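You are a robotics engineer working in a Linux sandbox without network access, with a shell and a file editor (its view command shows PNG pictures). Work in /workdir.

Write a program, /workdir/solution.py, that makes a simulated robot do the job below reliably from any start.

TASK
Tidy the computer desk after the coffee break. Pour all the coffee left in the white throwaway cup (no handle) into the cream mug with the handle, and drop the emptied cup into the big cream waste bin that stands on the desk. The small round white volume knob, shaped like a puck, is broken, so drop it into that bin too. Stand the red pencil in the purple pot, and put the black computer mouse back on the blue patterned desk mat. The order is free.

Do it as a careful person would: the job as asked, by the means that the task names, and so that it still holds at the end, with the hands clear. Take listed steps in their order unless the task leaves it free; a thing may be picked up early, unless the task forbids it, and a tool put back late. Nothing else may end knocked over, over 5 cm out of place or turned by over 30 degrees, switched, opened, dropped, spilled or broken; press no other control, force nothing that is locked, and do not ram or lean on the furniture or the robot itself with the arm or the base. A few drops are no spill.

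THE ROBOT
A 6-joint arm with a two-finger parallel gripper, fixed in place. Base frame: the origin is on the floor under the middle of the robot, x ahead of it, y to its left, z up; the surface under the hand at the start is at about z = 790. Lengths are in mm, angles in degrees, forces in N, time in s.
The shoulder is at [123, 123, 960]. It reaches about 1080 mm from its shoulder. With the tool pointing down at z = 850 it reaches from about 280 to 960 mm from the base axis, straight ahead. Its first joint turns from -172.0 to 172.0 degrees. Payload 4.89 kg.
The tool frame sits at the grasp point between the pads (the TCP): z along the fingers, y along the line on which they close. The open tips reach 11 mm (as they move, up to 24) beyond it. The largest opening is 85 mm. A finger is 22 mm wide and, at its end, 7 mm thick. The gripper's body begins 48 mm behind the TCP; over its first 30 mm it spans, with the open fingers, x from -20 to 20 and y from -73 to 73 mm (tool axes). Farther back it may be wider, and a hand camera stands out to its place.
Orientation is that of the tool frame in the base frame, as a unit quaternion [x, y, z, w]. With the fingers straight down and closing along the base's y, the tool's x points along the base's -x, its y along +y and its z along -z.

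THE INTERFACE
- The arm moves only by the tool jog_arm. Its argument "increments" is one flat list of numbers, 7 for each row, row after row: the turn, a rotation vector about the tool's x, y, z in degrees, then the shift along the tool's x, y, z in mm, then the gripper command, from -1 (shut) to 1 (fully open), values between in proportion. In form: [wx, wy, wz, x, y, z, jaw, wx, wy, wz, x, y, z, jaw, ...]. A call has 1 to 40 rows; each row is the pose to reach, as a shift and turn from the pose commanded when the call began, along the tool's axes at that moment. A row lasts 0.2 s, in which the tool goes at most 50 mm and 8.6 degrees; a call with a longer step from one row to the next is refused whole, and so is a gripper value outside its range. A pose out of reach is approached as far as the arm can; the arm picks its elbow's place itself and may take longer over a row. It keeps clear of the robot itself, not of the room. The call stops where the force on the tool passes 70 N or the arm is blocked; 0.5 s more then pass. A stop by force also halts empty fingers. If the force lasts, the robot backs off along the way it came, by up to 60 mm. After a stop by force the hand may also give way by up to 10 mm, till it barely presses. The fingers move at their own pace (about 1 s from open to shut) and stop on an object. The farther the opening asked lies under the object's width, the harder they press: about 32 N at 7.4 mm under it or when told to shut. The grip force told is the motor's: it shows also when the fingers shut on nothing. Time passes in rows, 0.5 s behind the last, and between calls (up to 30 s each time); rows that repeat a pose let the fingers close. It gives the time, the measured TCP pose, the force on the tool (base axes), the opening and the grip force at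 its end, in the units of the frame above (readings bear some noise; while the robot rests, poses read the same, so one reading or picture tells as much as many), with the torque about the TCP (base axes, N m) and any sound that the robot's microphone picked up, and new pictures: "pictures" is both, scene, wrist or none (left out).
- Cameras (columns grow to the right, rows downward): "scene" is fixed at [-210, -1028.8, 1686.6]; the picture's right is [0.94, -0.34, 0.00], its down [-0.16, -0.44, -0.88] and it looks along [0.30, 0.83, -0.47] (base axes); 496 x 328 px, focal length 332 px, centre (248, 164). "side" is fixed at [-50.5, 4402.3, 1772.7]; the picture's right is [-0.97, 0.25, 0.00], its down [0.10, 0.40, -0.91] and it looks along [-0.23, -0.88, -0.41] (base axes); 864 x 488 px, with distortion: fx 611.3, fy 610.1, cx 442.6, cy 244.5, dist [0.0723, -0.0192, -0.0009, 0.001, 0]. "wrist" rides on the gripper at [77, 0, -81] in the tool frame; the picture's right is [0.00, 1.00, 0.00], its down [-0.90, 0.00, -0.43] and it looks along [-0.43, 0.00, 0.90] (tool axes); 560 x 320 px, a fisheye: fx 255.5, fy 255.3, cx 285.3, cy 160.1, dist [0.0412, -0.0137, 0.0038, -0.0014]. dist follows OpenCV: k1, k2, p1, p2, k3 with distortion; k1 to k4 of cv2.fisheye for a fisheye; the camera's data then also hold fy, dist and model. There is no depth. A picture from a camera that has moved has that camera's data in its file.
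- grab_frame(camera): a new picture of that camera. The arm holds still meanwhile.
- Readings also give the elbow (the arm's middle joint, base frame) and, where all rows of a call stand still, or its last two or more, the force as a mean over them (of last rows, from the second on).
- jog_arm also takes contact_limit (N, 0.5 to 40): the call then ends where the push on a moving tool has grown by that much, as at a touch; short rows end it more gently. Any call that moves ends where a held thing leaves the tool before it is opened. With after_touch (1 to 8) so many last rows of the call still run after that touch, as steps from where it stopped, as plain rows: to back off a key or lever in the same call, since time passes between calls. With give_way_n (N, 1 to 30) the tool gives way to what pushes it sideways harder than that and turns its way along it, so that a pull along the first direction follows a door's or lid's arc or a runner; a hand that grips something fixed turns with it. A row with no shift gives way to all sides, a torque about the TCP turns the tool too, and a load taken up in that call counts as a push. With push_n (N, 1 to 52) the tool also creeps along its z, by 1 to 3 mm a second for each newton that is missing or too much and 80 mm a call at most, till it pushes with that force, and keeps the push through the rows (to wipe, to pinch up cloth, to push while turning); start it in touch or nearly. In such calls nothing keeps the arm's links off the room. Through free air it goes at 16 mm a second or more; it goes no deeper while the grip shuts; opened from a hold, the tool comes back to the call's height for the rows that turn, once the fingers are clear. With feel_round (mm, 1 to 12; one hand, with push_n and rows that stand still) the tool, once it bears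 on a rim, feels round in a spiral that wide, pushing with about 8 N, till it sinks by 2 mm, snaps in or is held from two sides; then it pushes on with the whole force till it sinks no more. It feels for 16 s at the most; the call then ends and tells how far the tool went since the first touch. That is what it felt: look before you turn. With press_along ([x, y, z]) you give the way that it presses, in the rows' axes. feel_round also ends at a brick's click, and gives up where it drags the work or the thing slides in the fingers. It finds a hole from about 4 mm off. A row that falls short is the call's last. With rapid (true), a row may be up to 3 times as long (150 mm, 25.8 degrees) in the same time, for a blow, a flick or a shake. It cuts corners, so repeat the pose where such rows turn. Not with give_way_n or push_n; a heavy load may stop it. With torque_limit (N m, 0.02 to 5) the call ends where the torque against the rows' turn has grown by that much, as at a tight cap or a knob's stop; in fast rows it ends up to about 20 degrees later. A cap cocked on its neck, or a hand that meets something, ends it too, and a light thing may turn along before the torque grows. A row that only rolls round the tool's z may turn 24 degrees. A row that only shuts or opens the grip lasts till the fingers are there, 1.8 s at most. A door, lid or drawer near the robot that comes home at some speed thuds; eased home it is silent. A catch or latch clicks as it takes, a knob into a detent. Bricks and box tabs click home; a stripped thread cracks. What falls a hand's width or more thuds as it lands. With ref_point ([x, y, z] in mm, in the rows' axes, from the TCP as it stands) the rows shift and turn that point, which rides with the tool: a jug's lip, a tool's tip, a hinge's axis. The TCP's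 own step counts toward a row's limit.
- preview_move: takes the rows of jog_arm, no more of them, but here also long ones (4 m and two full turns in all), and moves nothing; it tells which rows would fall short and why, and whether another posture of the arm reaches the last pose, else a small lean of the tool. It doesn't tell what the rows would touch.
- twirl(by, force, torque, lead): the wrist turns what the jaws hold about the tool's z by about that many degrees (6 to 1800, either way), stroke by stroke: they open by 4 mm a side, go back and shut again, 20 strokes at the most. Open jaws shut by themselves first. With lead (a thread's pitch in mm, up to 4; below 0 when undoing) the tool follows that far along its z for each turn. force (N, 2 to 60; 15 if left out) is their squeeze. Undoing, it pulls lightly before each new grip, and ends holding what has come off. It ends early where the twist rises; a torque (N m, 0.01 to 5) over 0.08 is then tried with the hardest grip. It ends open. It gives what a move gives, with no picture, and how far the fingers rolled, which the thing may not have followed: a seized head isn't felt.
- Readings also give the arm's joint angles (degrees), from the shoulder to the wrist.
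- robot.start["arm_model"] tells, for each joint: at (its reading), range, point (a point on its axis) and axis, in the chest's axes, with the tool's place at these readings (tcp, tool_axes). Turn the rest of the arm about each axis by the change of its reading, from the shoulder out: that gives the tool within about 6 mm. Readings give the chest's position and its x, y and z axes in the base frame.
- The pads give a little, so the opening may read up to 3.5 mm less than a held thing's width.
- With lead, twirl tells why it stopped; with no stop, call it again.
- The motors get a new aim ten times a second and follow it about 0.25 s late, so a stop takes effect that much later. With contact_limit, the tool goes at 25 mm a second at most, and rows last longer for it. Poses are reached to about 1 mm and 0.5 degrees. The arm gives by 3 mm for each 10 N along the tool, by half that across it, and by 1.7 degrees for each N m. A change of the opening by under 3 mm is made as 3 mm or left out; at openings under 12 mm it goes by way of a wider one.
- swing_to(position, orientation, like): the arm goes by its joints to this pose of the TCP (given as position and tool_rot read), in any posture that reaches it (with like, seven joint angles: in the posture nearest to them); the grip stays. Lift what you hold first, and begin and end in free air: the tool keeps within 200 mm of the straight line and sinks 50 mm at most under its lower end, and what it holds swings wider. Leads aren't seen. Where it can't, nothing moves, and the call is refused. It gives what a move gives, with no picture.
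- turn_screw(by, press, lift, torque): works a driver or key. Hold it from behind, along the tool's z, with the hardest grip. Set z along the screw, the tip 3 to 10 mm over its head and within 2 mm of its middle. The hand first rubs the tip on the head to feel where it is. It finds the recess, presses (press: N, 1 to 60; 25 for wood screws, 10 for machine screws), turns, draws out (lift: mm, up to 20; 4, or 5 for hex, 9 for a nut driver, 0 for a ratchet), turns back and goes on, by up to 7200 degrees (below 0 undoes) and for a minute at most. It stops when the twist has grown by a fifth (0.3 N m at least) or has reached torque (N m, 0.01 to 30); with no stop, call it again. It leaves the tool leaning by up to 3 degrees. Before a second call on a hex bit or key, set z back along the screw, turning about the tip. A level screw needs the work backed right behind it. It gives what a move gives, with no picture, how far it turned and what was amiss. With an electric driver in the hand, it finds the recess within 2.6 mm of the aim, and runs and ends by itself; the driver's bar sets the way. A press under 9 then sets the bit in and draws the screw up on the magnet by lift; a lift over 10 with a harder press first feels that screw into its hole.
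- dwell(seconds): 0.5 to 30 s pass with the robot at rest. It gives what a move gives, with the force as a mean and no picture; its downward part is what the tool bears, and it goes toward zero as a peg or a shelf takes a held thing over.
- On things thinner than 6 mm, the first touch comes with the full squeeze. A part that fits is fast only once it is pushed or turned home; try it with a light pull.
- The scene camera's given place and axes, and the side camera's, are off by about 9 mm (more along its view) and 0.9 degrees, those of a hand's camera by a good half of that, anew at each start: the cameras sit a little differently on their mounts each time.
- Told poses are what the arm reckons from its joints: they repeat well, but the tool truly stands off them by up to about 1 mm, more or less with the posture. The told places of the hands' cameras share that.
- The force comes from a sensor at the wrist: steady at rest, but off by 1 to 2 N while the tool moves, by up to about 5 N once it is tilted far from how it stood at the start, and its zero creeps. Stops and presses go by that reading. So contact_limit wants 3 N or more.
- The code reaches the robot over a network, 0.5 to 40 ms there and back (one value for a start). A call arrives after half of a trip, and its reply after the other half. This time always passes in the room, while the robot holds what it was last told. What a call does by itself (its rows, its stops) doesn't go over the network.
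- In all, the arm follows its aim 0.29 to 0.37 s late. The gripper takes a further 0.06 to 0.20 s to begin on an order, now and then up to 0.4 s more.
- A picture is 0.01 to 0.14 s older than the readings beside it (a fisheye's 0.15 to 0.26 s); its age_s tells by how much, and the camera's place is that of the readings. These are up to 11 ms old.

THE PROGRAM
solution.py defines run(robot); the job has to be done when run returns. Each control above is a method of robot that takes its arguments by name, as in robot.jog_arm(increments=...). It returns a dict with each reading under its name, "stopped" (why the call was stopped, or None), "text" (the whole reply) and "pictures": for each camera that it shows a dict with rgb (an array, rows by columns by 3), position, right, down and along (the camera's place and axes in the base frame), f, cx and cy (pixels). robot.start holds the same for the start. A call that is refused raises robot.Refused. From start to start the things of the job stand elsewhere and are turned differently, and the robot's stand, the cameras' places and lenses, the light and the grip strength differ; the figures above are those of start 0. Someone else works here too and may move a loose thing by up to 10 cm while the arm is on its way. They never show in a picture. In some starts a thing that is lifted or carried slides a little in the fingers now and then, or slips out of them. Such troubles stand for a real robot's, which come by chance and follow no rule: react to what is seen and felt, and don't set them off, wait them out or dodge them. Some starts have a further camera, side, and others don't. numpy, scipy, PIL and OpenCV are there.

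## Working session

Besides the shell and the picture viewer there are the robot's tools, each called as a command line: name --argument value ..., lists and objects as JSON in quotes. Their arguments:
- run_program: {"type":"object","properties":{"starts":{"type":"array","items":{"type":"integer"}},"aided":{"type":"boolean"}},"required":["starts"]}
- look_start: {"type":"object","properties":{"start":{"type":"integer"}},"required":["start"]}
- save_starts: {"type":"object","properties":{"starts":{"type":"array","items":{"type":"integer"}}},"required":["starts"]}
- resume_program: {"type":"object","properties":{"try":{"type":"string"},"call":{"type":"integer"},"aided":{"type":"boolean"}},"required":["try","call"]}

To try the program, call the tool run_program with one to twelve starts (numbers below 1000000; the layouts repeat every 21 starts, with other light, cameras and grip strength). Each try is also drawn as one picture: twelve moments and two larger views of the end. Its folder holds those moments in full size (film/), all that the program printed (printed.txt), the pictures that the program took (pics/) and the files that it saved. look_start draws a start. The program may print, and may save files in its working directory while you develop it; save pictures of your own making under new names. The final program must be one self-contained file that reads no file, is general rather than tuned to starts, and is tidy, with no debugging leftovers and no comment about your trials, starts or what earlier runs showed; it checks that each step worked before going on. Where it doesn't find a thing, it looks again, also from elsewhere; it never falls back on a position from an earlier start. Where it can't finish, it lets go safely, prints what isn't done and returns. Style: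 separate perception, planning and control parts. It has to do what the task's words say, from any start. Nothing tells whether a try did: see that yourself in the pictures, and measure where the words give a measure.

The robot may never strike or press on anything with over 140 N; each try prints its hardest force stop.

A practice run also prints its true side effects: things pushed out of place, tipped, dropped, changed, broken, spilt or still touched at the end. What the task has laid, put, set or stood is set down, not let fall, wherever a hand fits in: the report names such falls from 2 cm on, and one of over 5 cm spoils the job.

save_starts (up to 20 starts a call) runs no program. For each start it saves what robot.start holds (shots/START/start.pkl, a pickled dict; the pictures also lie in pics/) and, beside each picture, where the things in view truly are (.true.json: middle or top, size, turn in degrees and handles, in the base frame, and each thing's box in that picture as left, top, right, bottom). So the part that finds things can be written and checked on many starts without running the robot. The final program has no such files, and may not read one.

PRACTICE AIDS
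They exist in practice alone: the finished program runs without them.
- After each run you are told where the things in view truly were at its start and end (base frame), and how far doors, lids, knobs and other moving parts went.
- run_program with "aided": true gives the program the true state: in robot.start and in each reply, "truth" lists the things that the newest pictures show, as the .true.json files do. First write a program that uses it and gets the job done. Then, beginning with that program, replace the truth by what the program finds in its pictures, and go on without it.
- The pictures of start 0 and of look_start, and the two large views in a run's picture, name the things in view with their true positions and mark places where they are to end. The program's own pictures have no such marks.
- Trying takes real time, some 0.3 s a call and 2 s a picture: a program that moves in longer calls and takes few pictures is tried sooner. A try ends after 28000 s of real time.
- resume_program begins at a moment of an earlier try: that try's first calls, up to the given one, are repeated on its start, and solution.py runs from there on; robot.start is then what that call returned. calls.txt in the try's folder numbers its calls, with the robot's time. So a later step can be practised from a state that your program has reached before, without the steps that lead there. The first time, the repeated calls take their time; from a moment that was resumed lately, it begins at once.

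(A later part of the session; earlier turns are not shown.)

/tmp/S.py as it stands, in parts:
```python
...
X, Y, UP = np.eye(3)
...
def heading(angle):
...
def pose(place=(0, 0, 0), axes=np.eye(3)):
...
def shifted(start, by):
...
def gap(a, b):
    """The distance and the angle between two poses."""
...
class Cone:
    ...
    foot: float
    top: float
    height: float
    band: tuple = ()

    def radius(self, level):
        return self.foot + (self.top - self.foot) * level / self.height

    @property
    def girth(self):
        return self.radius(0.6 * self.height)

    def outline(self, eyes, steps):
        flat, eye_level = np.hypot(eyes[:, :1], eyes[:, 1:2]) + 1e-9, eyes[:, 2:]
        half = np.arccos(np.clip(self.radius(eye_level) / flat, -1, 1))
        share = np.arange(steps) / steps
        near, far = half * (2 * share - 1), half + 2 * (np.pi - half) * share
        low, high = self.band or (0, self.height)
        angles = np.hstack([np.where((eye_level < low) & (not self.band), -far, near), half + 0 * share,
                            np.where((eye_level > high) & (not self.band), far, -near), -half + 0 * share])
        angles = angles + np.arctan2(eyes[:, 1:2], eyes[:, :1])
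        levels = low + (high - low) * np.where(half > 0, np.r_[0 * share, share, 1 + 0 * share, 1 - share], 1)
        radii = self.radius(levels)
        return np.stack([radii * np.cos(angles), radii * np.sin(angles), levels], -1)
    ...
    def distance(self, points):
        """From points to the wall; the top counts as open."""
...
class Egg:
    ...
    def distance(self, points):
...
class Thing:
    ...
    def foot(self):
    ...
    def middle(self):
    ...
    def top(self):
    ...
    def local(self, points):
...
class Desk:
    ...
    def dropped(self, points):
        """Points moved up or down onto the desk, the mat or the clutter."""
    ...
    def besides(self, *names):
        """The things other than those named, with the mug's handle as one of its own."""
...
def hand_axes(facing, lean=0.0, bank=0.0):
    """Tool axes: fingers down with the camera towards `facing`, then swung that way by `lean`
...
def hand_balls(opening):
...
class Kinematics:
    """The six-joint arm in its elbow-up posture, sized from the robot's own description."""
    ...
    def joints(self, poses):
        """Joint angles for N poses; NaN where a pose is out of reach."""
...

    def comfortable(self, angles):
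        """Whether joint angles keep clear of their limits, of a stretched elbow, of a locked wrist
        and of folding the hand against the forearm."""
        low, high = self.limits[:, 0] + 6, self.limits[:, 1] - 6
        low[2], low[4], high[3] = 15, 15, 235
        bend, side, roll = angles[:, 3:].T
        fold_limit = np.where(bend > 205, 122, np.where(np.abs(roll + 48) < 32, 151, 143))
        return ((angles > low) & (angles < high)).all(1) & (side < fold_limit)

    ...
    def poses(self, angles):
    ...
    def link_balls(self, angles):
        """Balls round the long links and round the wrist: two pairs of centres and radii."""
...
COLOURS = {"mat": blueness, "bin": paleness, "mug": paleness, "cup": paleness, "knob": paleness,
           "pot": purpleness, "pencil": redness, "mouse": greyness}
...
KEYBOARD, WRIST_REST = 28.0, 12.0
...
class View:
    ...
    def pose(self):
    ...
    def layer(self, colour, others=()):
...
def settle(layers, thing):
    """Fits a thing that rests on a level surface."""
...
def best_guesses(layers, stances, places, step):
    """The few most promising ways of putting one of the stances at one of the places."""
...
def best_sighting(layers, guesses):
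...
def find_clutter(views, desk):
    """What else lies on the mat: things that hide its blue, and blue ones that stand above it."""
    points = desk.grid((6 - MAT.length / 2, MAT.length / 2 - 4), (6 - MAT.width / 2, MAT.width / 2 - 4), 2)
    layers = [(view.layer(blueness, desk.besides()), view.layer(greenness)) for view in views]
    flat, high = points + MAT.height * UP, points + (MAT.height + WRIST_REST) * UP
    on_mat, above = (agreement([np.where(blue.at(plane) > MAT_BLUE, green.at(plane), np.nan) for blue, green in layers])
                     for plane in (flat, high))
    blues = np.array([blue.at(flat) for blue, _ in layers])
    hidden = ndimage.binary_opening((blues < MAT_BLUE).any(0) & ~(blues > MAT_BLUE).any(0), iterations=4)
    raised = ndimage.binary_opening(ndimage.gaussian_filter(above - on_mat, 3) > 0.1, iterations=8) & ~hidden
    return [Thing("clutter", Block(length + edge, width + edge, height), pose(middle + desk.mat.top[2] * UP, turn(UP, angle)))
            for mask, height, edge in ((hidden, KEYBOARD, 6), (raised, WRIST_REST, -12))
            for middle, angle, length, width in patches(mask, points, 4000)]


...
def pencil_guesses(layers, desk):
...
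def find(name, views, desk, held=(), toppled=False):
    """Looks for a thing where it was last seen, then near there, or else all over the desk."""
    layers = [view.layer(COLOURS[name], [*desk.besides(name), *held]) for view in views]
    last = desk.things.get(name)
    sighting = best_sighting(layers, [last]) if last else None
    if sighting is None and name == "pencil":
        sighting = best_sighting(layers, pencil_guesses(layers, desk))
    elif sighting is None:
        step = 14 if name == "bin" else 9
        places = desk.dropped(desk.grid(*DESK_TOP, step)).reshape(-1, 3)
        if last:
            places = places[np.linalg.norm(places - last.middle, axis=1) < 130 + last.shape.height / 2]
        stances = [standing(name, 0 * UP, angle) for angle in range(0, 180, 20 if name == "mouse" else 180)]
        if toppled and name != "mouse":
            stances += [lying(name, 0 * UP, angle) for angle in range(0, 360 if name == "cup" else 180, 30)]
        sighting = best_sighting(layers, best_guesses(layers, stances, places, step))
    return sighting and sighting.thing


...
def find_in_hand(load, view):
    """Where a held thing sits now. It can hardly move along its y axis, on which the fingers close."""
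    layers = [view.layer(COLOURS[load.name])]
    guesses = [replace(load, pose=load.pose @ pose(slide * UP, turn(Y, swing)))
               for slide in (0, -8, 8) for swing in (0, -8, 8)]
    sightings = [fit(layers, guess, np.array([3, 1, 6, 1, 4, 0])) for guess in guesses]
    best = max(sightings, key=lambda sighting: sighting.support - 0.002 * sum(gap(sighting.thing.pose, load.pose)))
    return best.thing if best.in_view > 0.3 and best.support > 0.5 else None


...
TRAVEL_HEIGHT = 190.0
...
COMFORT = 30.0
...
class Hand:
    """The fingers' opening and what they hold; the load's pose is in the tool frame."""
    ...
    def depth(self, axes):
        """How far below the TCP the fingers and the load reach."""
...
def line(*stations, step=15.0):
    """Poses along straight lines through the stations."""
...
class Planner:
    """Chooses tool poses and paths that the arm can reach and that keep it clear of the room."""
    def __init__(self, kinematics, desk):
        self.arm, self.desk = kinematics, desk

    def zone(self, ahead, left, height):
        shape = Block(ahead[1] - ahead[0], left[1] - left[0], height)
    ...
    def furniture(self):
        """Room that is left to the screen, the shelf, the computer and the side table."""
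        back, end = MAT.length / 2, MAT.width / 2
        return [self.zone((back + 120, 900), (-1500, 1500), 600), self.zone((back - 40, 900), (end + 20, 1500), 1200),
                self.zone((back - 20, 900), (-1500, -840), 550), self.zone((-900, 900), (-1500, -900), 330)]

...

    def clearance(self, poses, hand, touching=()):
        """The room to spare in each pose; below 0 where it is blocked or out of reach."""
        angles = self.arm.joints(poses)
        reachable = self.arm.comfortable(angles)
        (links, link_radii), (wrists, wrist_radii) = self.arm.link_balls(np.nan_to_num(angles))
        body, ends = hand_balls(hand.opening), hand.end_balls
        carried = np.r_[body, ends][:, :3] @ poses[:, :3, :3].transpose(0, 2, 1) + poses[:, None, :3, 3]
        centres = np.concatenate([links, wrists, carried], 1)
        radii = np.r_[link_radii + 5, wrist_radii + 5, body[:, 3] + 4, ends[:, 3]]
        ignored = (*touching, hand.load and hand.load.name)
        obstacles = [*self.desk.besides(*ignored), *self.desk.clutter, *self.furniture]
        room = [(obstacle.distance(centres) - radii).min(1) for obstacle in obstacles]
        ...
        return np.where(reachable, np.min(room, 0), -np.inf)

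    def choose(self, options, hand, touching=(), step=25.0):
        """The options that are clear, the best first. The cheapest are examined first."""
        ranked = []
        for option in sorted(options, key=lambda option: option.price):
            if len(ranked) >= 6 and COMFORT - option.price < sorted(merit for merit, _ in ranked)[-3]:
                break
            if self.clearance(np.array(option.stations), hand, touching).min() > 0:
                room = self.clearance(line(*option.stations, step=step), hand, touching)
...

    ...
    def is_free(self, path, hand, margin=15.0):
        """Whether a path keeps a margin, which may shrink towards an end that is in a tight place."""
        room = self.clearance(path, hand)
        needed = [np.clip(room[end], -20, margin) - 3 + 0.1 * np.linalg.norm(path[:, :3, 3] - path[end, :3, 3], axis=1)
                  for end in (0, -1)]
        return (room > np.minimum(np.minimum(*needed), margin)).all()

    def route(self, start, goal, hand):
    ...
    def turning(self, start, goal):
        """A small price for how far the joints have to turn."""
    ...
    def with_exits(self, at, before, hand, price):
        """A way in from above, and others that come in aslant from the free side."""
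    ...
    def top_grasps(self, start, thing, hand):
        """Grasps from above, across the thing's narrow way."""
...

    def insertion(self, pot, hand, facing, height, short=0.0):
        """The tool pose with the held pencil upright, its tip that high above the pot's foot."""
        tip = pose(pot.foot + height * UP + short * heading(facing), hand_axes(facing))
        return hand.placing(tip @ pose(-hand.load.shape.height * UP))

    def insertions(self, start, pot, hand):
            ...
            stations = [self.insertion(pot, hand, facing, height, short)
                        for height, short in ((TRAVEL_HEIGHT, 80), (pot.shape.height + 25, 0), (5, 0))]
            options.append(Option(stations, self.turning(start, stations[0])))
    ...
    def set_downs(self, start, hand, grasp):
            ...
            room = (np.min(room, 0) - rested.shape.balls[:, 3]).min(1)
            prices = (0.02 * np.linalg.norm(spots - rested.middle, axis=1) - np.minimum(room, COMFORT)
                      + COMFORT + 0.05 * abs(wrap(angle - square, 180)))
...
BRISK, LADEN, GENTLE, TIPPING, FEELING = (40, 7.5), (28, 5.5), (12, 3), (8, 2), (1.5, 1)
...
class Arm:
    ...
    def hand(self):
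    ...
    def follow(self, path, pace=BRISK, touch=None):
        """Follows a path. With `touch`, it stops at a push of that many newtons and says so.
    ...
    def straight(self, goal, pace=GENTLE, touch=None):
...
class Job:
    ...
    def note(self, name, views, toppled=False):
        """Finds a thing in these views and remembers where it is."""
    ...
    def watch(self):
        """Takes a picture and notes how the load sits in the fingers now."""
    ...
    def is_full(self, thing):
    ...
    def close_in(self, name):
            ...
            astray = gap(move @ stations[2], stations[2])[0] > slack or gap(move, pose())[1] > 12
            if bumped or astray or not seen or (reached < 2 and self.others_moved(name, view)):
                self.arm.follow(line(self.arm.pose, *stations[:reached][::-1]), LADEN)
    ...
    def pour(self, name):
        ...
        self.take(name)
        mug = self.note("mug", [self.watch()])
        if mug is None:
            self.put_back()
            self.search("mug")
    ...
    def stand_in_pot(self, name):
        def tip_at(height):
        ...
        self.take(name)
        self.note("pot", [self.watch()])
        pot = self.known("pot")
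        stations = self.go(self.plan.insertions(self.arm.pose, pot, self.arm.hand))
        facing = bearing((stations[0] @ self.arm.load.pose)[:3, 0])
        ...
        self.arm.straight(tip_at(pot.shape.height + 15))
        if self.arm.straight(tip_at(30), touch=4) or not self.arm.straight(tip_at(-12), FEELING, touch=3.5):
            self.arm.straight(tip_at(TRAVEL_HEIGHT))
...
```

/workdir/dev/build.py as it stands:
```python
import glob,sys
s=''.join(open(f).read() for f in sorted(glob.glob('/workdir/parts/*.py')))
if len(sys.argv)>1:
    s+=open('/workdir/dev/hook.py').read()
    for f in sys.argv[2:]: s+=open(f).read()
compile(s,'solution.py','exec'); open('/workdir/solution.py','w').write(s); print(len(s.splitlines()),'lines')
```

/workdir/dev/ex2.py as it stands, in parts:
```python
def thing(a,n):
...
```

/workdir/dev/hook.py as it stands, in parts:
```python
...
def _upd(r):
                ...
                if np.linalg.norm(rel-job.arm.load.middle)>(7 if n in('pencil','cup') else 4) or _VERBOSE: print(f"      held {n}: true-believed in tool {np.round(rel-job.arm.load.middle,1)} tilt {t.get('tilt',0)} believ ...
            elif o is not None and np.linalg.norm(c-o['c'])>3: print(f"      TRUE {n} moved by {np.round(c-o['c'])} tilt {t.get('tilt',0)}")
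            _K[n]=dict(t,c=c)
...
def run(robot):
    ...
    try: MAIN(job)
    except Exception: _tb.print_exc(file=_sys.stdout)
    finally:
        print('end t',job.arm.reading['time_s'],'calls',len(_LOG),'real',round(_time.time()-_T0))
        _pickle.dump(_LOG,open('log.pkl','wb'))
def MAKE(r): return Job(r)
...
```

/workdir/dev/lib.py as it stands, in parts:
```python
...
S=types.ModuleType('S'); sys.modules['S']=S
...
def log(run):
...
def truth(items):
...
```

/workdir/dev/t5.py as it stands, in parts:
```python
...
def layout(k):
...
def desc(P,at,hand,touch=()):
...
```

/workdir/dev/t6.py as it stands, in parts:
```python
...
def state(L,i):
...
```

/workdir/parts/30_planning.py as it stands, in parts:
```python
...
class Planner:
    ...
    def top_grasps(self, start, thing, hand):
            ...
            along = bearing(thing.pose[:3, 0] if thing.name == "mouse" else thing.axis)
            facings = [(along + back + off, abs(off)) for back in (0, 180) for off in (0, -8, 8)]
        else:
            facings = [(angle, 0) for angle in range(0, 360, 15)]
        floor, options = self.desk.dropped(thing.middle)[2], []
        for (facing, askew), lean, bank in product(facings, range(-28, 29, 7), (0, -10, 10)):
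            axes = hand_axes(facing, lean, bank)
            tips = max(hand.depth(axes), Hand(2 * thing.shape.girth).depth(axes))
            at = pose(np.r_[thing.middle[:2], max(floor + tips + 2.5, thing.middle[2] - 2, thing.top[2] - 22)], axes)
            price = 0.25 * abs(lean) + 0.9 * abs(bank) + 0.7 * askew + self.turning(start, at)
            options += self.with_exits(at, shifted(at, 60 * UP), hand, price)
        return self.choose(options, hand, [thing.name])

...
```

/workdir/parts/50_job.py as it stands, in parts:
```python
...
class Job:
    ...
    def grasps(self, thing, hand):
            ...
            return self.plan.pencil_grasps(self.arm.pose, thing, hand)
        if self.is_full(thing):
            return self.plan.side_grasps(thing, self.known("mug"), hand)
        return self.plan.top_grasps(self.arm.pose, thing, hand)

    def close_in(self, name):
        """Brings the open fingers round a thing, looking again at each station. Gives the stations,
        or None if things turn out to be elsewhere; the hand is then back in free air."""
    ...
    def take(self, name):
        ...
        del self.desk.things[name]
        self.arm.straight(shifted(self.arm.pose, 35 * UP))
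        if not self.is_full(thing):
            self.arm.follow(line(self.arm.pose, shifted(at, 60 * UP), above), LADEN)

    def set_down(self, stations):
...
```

View /workdir/view/a.png

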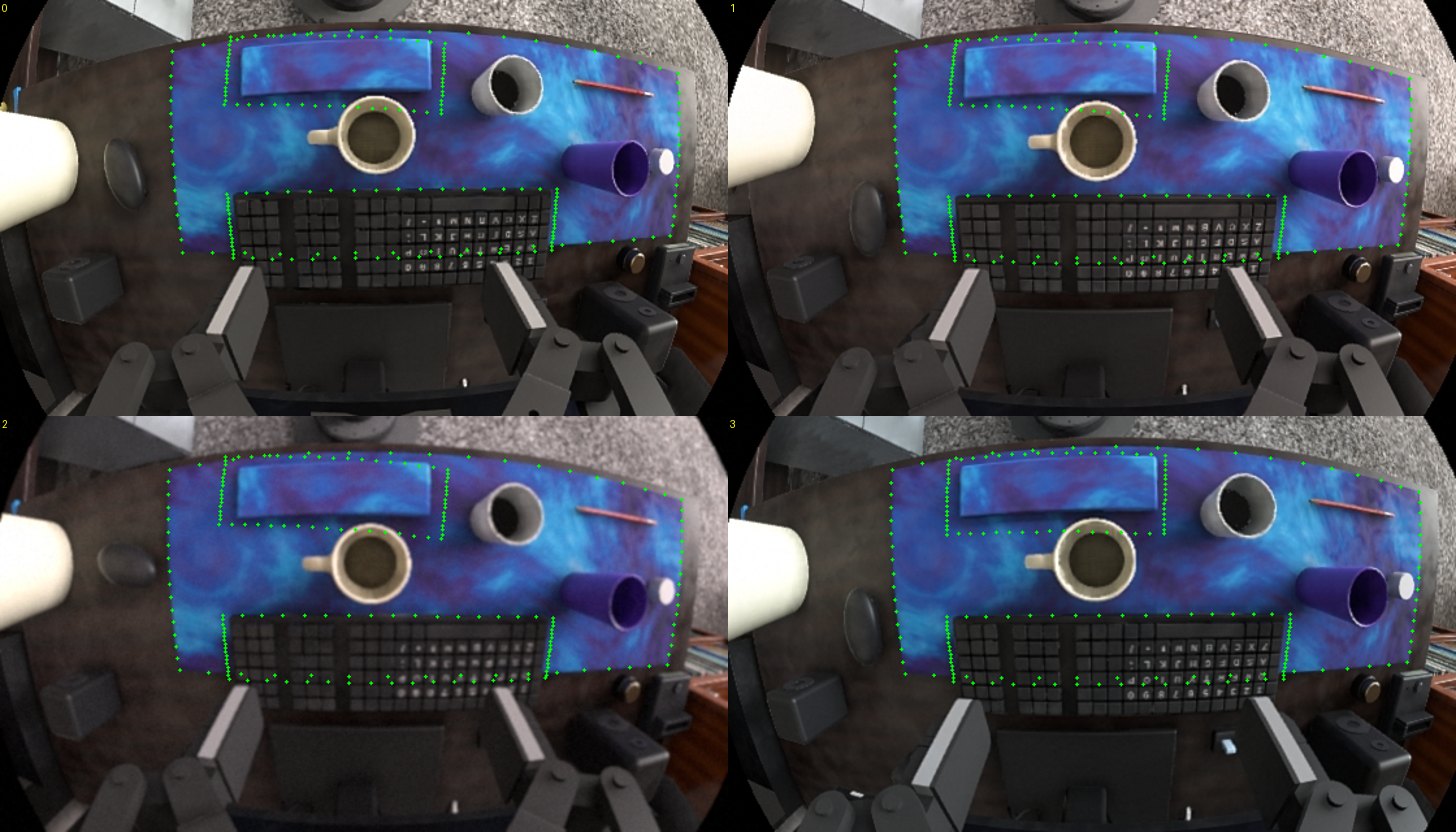

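```bash
cd /workdir/dev; cat > t11.py <<'E'
from lib import *
import t6
for run in sys.argv[1:]:
    L=log(run); out={}
    for i,l in enumerate(L):
        if 'dev' not in l or i<11 or i>150: continue
        v,desk,held,d=t6.state(L,i); c=d['caller']
        T=truth(l['truth'])
        for n in desk.things:
            if n not in T or n=='bin' and 'search' not in c: continue
            rng=np.linalg.norm(desk.things[n].middle-v.eye)
            if n!='bin' and (rng>340 or not('close_in' in c or n in('mug','pot'))): continue
            s=S.settle([v.layer(S.COLOURS[n],desk.besides(n)+([held] if held else []))],desk.things[n])
            if s.in_view>0.2: out.setdefault(n,[]).append(f"#{i}:{s.in_view:.1f}/{s.support:.2f}" + (f"(e{np.linalg.norm((s.thing.middle-T[n]['c'])[:2]):.0f})" if np.linalg.norm((s.thing.middle-T[n]['c'])[:2])>(8 if n=='pencil' else 4) else ''))
    print(run)
    for n,o in out.items(): print('  ',n,' '.join(o[:9]))
E
python3 t11.py 015_start5 015_start7 015_start8
```

```text
015_start5
   knob #13:1.0/1.00 #15:1.0/1.00 #17:1.0/0.91
   pencil #13:1.0/1.00 #15:0.9/1.00 #17:0.8/1.00 #65:1.0/1.00 #67:1.0/1.00 #69:1.0/1.00
   bin #24:1.0/0.90 #30:1.0/0.90 #54:0.8/0.93 #60:1.0/0.92
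   cup #35:1.0/1.00 #37:0.9/1.00 #39:0.7/1.00
   mug #37:0.7/1.00(e5) #39:0.8/1.00(e5) #44:0.8/1.00 #47:0.5/0.91 #52:0.6/1.00 #121:1.0/0.92 #127:1.0/0.94
   pot #65:1.0/0.97 #67:0.7/0.99 #69:0.5/1.00 #76:1.0/0.99 #121:0.5/0.87 #127:0.7/0.89
   mouse #110:1.0/0.94 #112:1.0/0.82 #114:1.0/0.79
015_start7
   pot #13:1.0/0.99 #15:0.6/1.00 #17:0.4/1.00 #36:0.2/1.00(e5) #64:1.0/0.99 #66:0.7/0.96 #68:0.5/1.00 #75:1.0/1.00 #120:0.8/0.86
   knob #13:1.0/1.00 #15:1.0/1.00 #17:1.0/1.00
   pencil #13:1.0/1.00 #15:0.8/1.00 #17:0.3/1.00 #64:1.0/1.00 #66:1.0/1.00 #68:1.0/1.00
   bin #24:1.0/0.92 #30:1.0/0.88 #53:0.8/0.88 #59:1.0/0.88
   cup #34:1.0/1.00 #36:0.9/1.00 #38:0.8/1.00
   mug #36:0.7/1.00 #38:0.7/1.00 #43:0.8/1.00 #46:0.6/1.00 #51:0.6/1.00 #120:1.0/0.94 #126:1.0/0.94
   mouse #109:1.0/0.94 #111:1.0/0.83 #113:1.0/0.92
015_start8
   knob #13:1.0/0.85 #15:1.0/0.99 #17:1.0/0.89
   pencil #13:0.7/1.00 #15:0.6/1.00 #17:0.5/1.00 #65:0.9/1.00 #67:1.0/1.00 #69:1.0/1.00
   bin #24:1.0/0.93 #30:1.0/0.88 #54:0.8/0.90 #60:1.0/0.89
   cup #35:1.0/1.00 #37:0.9/1.00 #39:0.5/1.00
   mug #37:0.7/1.00(e5) #39:0.7/1.00(e4) #44:0.8/1.00 #47:0.6/0.92 #52:0.6/1.00
   pot #65:1.0/0.95 #67:0.7/1.00 #69:0.5/1.00 #76:1.0/0.94
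   mouse #110:1.0/0.97 #112:1.0/0.02(e83) #116:0.9/0.97 #118:1.0/0.68 #121:1.0/0.90 #124:0.9/0.97 #126:1.0/0.74 #128:1.0/0.75 #132:0.9/1.00
```

```bash
cd /workdir; cat > dev/ed.py <<'E'
def sub(f,a,b):
    import glob
    f=f if '/' in f else glob.glob(f'/workdir/parts/{f}*')[0]
    s=open(f).read(); assert s.count(a)==1,(f,a,s.count(a)); open(f,'w').write(s.replace(a,b))
E
cd dev; python3 - <<'E'
from ed import sub
sub('10','''    def comfortable(self, angles):''','''    def comfortable(self, angles, margin):''')
sub('10','''        return ((angles > low) & (angles < high)).all(1) & (side < fold_limit)''','''        return ((angles > low + margin) & (angles < high - margin)).all(1) & (side < fold_limit - margin)''')
sub('10','''        fold_limit = np.where(bend > 205, 122, np.where(np.abs(roll + 48) < 32, 151, 143))''','''        fold_limit = np.where(bend > 205 - margin, 122, np.where(np.abs(roll + 48) < 32 - margin, 151, 143))''')
sub('30','''    def clearance(self, poses, hand, touching=()):''','''    def clearance(self, poses, hand, touching=(), joint_margin=0.0):''')
sub('30','self.arm.comfortable(angles)','self.arm.comfortable(angles, joint_margin)')
sub('30','''        self.arm, self.desk = kinematics, desk
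''','''        self.arm, self.desk = kinematics, desk
        self.bumps = []
''')
sub('30','''        """Room that is left to the screen, the shelf, the computer and the side table."""''','''        """Room that is left to the screen, the shelf, the computer, the side table and the front speaker."""''')
sub('30','''self.zone((-900, 900), (-1500, -900), 330)]''','''self.zone((-900, 900), (-1500, -900), 330),
                self.zone((back + 8, 900), (-645, -555), 125)]''')
sub('30','''        """The options that are clear, the best first. The cheapest are examined first."""
        ranked = []
        for option in sorted(options, key=lambda option: option.price):
''','''        """The options that are clear, the best first. The cheapest are examined first, and those
        that end like an earlier bump are dear."""
        ranked = []
        for option, bump in product(options, self.bumps):
            option.price += 40 * np.less(gap(option.stations[-1], bump), (80, 45)).all()
        for option in sorted(options, key=lambda option: option.price):
''')
sub('30','''            if self.clearance(np.array(option.stations), hand, touching).min() > 0:''','''            if self.clearance(np.array(option.stations), hand, touching, joint_margin=2).min() > 0:''')
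sub('30','''        """Whether a path keeps a margin, which may shrink towards an end that is in a tight place."""
        room = self.clearance(path, hand)
''','''        """Whether a path keeps a margin, which may shrink towards an end that is in a tight place.
        An arm that stands in an awkward posture may leave it."""
        room = self.clearance(path, hand)
        first = np.argmax(np.isfinite(room[:10]))
        path, room = path[first:], room[first:]
''')
sub('30','''    def insertion(self, pot, hand, facing, height, short=0.0):''','''    def insertion(self, pot, hand, facing, height, short=0.0):''')
sub('30','pot.foot + height * UP + short * heading(facing)','pot.foot + height * UP - short * heading(facing)')
sub('30','''((TRAVEL_HEIGHT, 80), (pot.shape.height + 25, 0), (5, 0))''','''((pot.shape.height + 30, 100), (pot.shape.height + 25, 0), (5, 0))''')
sub('30','0.02 * np.linalg.norm(spots','0.05 * np.linalg.norm(spots')
sub('20','(raised, WRIST_REST, -12)','(raised, WRIST_REST, -22)')
sub('20','''    last = desk.things.get(name)
    sighting = best_sighting(layers, [last]) if last else None
    if sighting is None and name == "pencil":
        sighting = best_sighting(layers, pencil_guesses(layers, desk))
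    elif sighting is None:
''','''    last = desk.things.get(name)
    in_place = last and settle(layers, last)
    if in_place and in_place.sure:
        return in_place.thing
    if name == "pencil":
        guesses = pencil_guesses(layers, desk)
    else:
''')
sub('20','''        sighting = best_sighting(layers, best_guesses(layers, stances, places, step))
    return sighting and sighting.thing
''','''        guesses = best_guesses(layers, stances, places, step)
    sighting = best_sighting(layers, guesses)
    if sighting is None and in_place and in_place.likely and gap(in_place.thing.pose, last.pose)[0] < 8:
        sighting = in_place
    return sighting and sighting.thing
''')
sub('20','''    @property
    def sure(self):
        return self.in_view > 0.3 and self.support > 0.72
''','''    @property
    def likely(self):
        return self.in_view > 0.3 and self.support > 0.5

    @property
    def sure(self):
        return self.in_view > 0.3 and self.support > 0.72
''')
sub('20','best.thing if best.in_view > 0.3 and best.support > 0.5 else None','best.thing if best.likely else None')
sub('50','''            if bumped or astray or not seen or''','''            if bumped and seen and not astray:
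                self.plan.bumps.append(stations[2])
            if bumped or astray or not seen or''')
sub('50','''        self.note("pot", [self.watch()])
        self.arm.straight(tip_at(pot.shape.height + 15))
''','''        self.watch()
        self.arm.straight(tip_at(pot.shape.height + 15))
''')
sub('50','tip_at(-12)','tip_at(-20)')
s=open('hook.py').read()
s=s.replace("_TN={","""_print=print; _OUT=[]
def print(*a,**k):
    t=' '.join(str(x) for x in a); _OUT.append(t)
    if t.startswith(('Trouble','The ','LEFT','end','      TRUE*','Traceback')): _print(f'[{len(_LOG)-1}]',t[:1500 if t.startswith('Trace') else 110].strip())
_TN={""",1)
s=s.replace("_tb.print_exc(file=_sys.stdout)","print(_tb.format_exc())")
s=s.replace("""print(f"      TRUE {n} moved""","""print(f"      TRUE{'*' if job and job.desk and n in job.desk.things and np.linalg.norm((job.desk.things[n].middle-c)[:2])>15 else ''} {n} moved""")
s=s.replace("_pickle.dump(_LOG,open('log.pkl','wb'))","_pickle.dump(_LOG,open('log.pkl','wb')); open('dev.txt','w').write('\\n'.join(_OUT))")
open('hook.py','w').write(s)
E
python3 - <<'E'
import sys; sys.path.insert(0,'/workdir/dev')
from lib import *
import t6
L=log('015_start8'); v,desk,held,d=t6.state(L,121); P=S.Planner(S.Kinematics(L[0]),desk)
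import t5
o=P.top_grasps(d['pose'],desk.things['mouse'],S.Hand()); print([t5.desc(P,x.stations[-1],S.Hand(),['mouse']) for x in o])
E
python3 t5.py 0 2 3 8 10 14 | cut -c1-260; cd ..; python3 dev/build.py dev
```

```text
['f0 l14 b10 c2', 'f180 l-14 b-10 c8', 'f8 l14 b10 c9', 'f188 l-7 b-10 c0', 'f188 l-7 b-10 c0', 'f188 l-14 b-10 c9', 'f172 l-14 b-10 c7', 'f172 l21 b10 c0']
0 [ -72. -732.] knob f180 l0 b0 c46 | drop f30 l15 b0 c46 | cup f295 l62 b0 c30 | pour 275 | drop f240 l15 b0 c39 | pencil f273 l50 b0 c35 | ins f270 l-40 b0 c25 | mouse f160 l0 b0 c35 | set f183 l0 b0 c31 | [ -10. -360.   22.] 2s
2 [ -94. -561.] knob f195 l0 b0 c45 | drop f225 l15 b0 c46 | cup f290 l62 b0 c28 | pour 270 | drop f210 l15 b0 c39 | pencil f270 l50 b0 c35 | ins f260 l-40 b0 c25 | mouse f170 l14 b10 c3 | set f0 l14 b10 c31 | [ -10. -360.   22.] 2s
3 [ -18. -742.] knob f180 l0 b0 c46 | drop f315 l15 b0 c46 | cup f285 l62 b0 c22 | pour 275 | drop f270 l15 b0 c39 | pencil f270 l50 b0 c35 | ins f270 l-40 b0 c25 | mouse f167 l-7 b0 c21 | set f180 l-7 b0 c31 | [ -10. -360.   22.] 2s
8 [ -24. -690.] knob f195 l0 b0 c45 | drop f225 l15 b0 c46 | cup f290 l62 b0 c28 | pour 270 | drop f225 l15 b0 c39 | pencil f270 l50 b0 c35 | ins f260 l-40 b0 c25 | mouse f180 l-7 b0 c26 | set f180 l-7 b0 c31 | [ -10. -360.   22.] 2s
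10 [   7. -657.] knob f195 l0 b0 c45 | drop f225 l15 b0 c46 | cup f290 l62 b0 c28 | pour 270 | drop f225 l15 b0 c39 | pencil f270 l50 b0 c35 | ins f260 l-40 b0 c25 | mouse f182 l-0 b-10 c22 | set f180 l0 b-10 c28 | [ -20. -360.   22.] 3s
14 [ -85. -639.] knob f195 l0 b0 c45 | drop f225 l15 b0 c46 | cup f285 l62 b0 c22 | pour 265 | drop f210 l15 b0 c39 | pencil f270 l50 b0 c35 | ins f270 l-40 b0 c25 | mouse f187 l14 b-10 c10 | set f180 l14 b-10 c31 | [ -10. -360.   22.] 2s
1677 lines
```

```bash
cd /workdir/dev; cat > t12.py <<'E'
from lib import *
import t5,t6
def why(P,poses,hand):
    a=P.arm.joints(poses); (l,lr),(w,wr)=P.arm.link_balls(np.nan_to_num(a)); body,ends=S.hand_balls(hand.opening),hand.end_balls
    car=np.r_[body,ends][:,:3]@poses[:,:3,:3].transpose(0,2,1)+poses[:,None,:3,3]; c=np.concatenate([l,w,car],1); r=np.r_[lr+5,wr+5,body[:,3]+4,ends[:,3]]
    names=['link']*len(lr)+['wrist']*len(wr)+['body']*6+['cam']*2+['side']*(len(body)-8)+['fing']*len(ends); out=[]
    for nm,o in [('bin',P.desk.things['bin']),('mon',P.furniture[0]),('spk',P.furniture[-1]),('strip',P.back_strip)]:
        d=o.distance(c)-r; i,j=np.unravel_index(d.argmin(),d.shape); out.append(f"{nm}:{names[j]}{d.min():.0f}@{poses[i,2,3]-790:.0f}")
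    return ' '.join(out)
if __name__=='__main__':
    L=log('015_start8'); v,desk,held,d=t6.state(L,121); cases=[(L[0],desk)]+[t5.layout(k) for k in (2,14)]
    for s,D in cases:
        P=S.Planner(S.Kinematics(s),D); t0=time.time(); o=P.top_grasps(d['pose'],D.things['mouse'],S.Hand())
        print('mouse',D.mat.local(D.things['mouse'].foot).round()[:2],'bin',D.mat.local(D.things['bin'].foot).round()[:2],'mat',D.mat.foot.round(),len(o),round(time.time()-t0,1))
        for x in o[:4]: print('  ',t5.desc(P,x.stations[-1],S.Hand(),['mouse']),round(x.price),why(P,S.line(*x.stations),S.Hand()))
E
python3 t12.py
```

```text
mouse [  76. -564.] bin [ -26. -690.] mat [596. 229. 790.] 8 0.6
   f0 l14 b10 c2 17 bin:side2@87 mon:cam110@87 spk:cam2@27 strip:cam1@27
   f180 l-14 b-10 c8 20 bin:side2@87 mon:body176@87 spk:body65@27 strip:body66@27
   f8 l14 b10 c9 23 bin:side3@87 mon:cam113@87 spk:cam9@27 strip:cam4@27
   f188 l-7 b-10 c0 21 bin:wrist0@27 mon:body166@210 spk:body54@27 strip:body56@27
mouse [ 105. -490.] bin [ -94. -561.] mat [545. 180. 790.] 20 0.6
   f350 l-14 b-10 c3 14 bin:link3@27 mon:cam40@197 spk:body7@27 strip:cam-60@27
   f350 l-7 b-10 c0 12 bin:wrist0@27 mon:cam49@210 spk:cam9@39 strip:cam-48@27
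   f170 l14 b10 c3 17 bin:link3@27 mon:body65@210 spk:body7@27 strip:body-13@27
   f170 l7 b10 c0 15 bin:wrist0@27 mon:body96@210 spk:body17@27 strip:body0@27
mouse [ 137. -478.] bin [ -85. -639.] mat [595. 180. 790.] 36 0.7
   f7 l-14 b0 c2 5 bin:wrist7@21 mon:cam5@202 spk:side2@57 strip:cam-65@21
   f187 l14 b-10 c10 17 bin:wrist20@27 mon:body30@210 spk:side13@75 strip:body-41@27
   f7 l-7 b10 c1 12 bin:wrist1@27 mon:cam16@210 spk:side13@75 strip:cam-48@27
   f187 l14 b0 c2 8 bin:wrist7@21 mon:body24@202 spk:side2@57 strip:body-45@21
```

```bash
cd /workdir/dev; python3 - <<'E'
from ed import sub
sub('30','''            facings = [(along + back + off, abs(off)) for back in (0, 180) for off in (0, -8, 8)]
        else:
            facings = [(angle, 0) for angle in range(0, 360, 15)]
        floor, options = self.desk.dropped(thing.middle)[2], []
        for (facing, askew), lean, bank in product(facings, range(-28, 29, 7), (0, -10, 10)):
            axes = hand_axes(facing, lean, bank)
            tips = max(hand.depth(axes), Hand(2 * thing.shape.girth).depth(axes))
            at = pose(np.r_[thing.middle[:2], max(floor + tips + 2.5, thing.middle[2] - 2, thing.top[2] - 22)], axes)
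            price = 0.25 * abs(lean) + 0.9 * abs(bank) + 0.7 * askew + self.turning(start, at)
            options += self.with_exits(at, shifted(at, 60 * UP), hand, price)
''','''            aims = [(along + back + askew, slide, 0.5 * abs(askew) + 0.6 * abs(slide))
                    for back, askew, slide in product((0, 180), (0, -12, 12), (0, -7, 7))]
        else:
            aims = [(angle, 0, 0) for angle in range(0, 360, 15)]
        floor, shut, options = self.desk.dropped(thing.middle)[2], Hand(2 * thing.shape.girth), []
        for (facing, slide, price), lean, bank in product(aims, range(-28, 29, 7), (0, -10, 10)):
            axes = hand_axes(facing, lean, bank)
            level = max(floor + max(hand.depth(axes), shut.depth(axes)) + 2.5, thing.middle[2] - 2, thing.top[2] - 22)
            at = pose(np.r_[thing.middle[:2], level] + slide * heading(facing), axes)
            price += 0.25 * abs(lean) + 0.7 * abs(bank) + self.turning(start, at)
            options += self.with_exits(at, shifted(at, -60 * axes[:, 2]), hand, price)
''')
sub('50','''        self.arm.straight(shifted(self.arm.pose, 35 * UP))
        if not self.is_full(thing):
            self.arm.follow(line(self.arm.pose, shifted(at, 60 * UP), above), LADEN)
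''','''        if self.is_full(thing):
            self.arm.straight(shifted(self.arm.pose, 35 * UP))
        else:
            self.arm.straight(before)
            self.arm.straight(above, LADEN)
''')
E
python3 t12.py
```

```text
mouse [  76. -564.] bin [ -26. -690.] mat [596. 229. 790.] 21 1.8
   f12 l7 b10 c1 16 bin:wrist1@27 mon:cam103@27 spk:cam3@27 strip:cam-7@27
   f0 l14 b10 c2 15 bin:side1@84 mon:cam110@27 spk:cam2@27 strip:cam1@27
   f12 l7 b10 c1 19 bin:wrist1@27 mon:cam103@27 spk:cam3@27 strip:cam-7@27
   f180 l-14 b-10 c13 23 bin:side6@84 mon:body169@27 spk:body58@27 strip:body59@27
mouse [ 105. -490.] bin [ -94. -561.] mat [545. 180. 790.] 40 1.9
   f350 l-7 b-10 c0 10 bin:wrist0@27 mon:cam44@210 spk:cam5@56 strip:cam-48@27
   f350 l-14 b-10 c3 12 bin:link3@27 mon:cam27@196 spk:cam2@61 strip:cam-60@27
   f170 l14 b10 c3 15 bin:link3@27 mon:body52@210 spk:body7@39 strip:body-13@27
   f170 l7 b10 c0 13 bin:wrist0@27 mon:body91@210 spk:body17@27 strip:body0@27
mouse [ 137. -478.] bin [ -85. -639.] mat [595. 180. 790.] 62 1.9
   f187 l14 b-10 c10 15 bin:wrist20@27 mon:body17@210 spk:side13@27 strip:body-41@27
   f187 l14 b0 c2 8 bin:wrist7@21 mon:body10@202 spk:side2@21 strip:body-45@21
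   f7 l-7 b10 c1 10 bin:wrist1@27 mon:cam10@210 spk:side13@27 strip:cam-48@27
   f187 l14 b-10 c10 19 bin:wrist16@27 mon:body24@210 spk:side12@27 strip:body-38@27
```

```bash
cd /workdir/dev; python3 - <<'E'
from ed import sub
sub('30','''len(ranked) >= 6 and COMFORT - option.price <''','''len(ranked) >= 6 and ease(np.array([COMFORT])) - option.price <''')
sub('30','''(np.minimum(room, COMFORT) @ softmin(room) - option.price, option)''','''(ease(room) - option.price, option)''')
sub('30','''

def softmin(room):
    """Weights that stress the tightest poses."""
    weights = np.exp(-(room - room.min()) / 8)
    return weights / weights.sum()
''','')
sub('30','''@dataclass
class Option:''','''def ease(room):
    """What the room along a path is worth: its tightest poses and its first millimetres count most."""
    weights = np.exp(-(room - room.min()) / 6)
    return np.average(np.minimum(room, COMFORT) + 2 * np.minimum(room, 10), weights=weights)


@dataclass
class Option:''')
E
python3 t12.py;  python3 t5.py 0 1 3 10 | cut -c1-260; cd ..; python3 dev/build.py dev
```

```text
mouse [  76. -564.] bin [ -26. -690.] mat [596. 229. 790.] 21 1.5
   f180 l-14 b-10 c13 23 bin:side6@84 mon:body169@27 spk:body58@27 strip:body59@27
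   f12 l7 b10 c1 16 bin:wrist1@27 mon:cam103@27 spk:cam3@27 strip:cam-7@27
   f12 l7 b10 c6 23 bin:wrist7@27 mon:cam109@27 spk:cam6@27 strip:cam-1@27
   f180 l-7 b-10 c4 21 bin:wrist4@27 mon:body170@27 spk:body59@27 strip:body60@27
mouse [ 105. -490.] bin [ -94. -561.] mat [545. 180. 790.] 40 1.7
   f170 l14 b10 c3 15 bin:link3@27 mon:body52@210 spk:body7@39 strip:body-13@27
   f350 l-14 b-10 c3 12 bin:link3@27 mon:cam27@196 spk:cam2@61 strip:cam-60@27
   f170 l14 b10 c3 18 bin:link3@27 mon:body52@84 spk:body7@39 strip:body-13@27
   f350 l-7 b-10 c0 10 bin:wrist0@27 mon:cam44@210 spk:cam5@56 strip:cam-48@27
mouse [ 137. -478.] bin [ -85. -639.] mat [595. 180. 790.] 62 1.9
   f187 l14 b-10 c10 15 bin:wrist20@27 mon:body17@210 spk:side13@27 strip:body-41@27
   f187 l14 b-10 c10 19 bin:wrist16@27 mon:body24@210 spk:side12@27 strip:body-38@27
   f187 l14 b-10 c10 18 bin:wrist20@27 mon:body17@84 spk:side13@27 strip:body-41@27
   f199 l14 b0 c7 14 bin:wrist9@21 mon:body14@202 spk:side7@21 strip:body-45@21
0 [ -72. -732.] knob f225 l0 b0 c42 | drop f240 l15 b0 c46 | cup f295 l62 b0 c30 | pour 275 | drop f240 l15 b0 c39 | pencil f273 l50 b0 c35 | ins f270 l-40 b0 c25 | mouse f160 l0 b0 c35 | set f183 l0 b0 c31 | [ -10. -360.   22.] 2s
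1 [  33. -704.] knob f180 l0 b0 c45 | drop f330 l15 b0 c46 | cup f285 l62 b0 c22 | pour 265 | drop f255 l15 b0 c39 | pencil f270 l50 b0 c35 | ins f270 l-40 b0 c25 | mouse f170 l-7 b0 c26 | set f180 l-7 b0 c31 | [ -10. -360.   22.] 2s
3 [ -18. -742.] knob f285 l0 b0 c38 | drop f255 l15 b0 c46 | cup f285 l62 b0 c22 | pour 275 | drop f270 l15 b0 c39 | pencil f270 l50 b0 c35 | ins f270 l-40 b0 c25 | mouse f167 l-21 b0 c23 | set f180 l-21 b0 c31 | [ -10. -360.   22.] 2s
10 [   7. -657.] knob f180 l0 b0 c45 | drop f30 l15 b0 c46 | cup f290 l62 b0 c28 | pour 270 | drop f225 l15 b0 c39 | pencil f270 l50 b0 c35 | ins f260 l-40 b0 c25 | mouse f170 l-28 b0 c27 | set f180 l-28 b0 c23 | [ -20. -360.   22.] 3s
1680 lines
```

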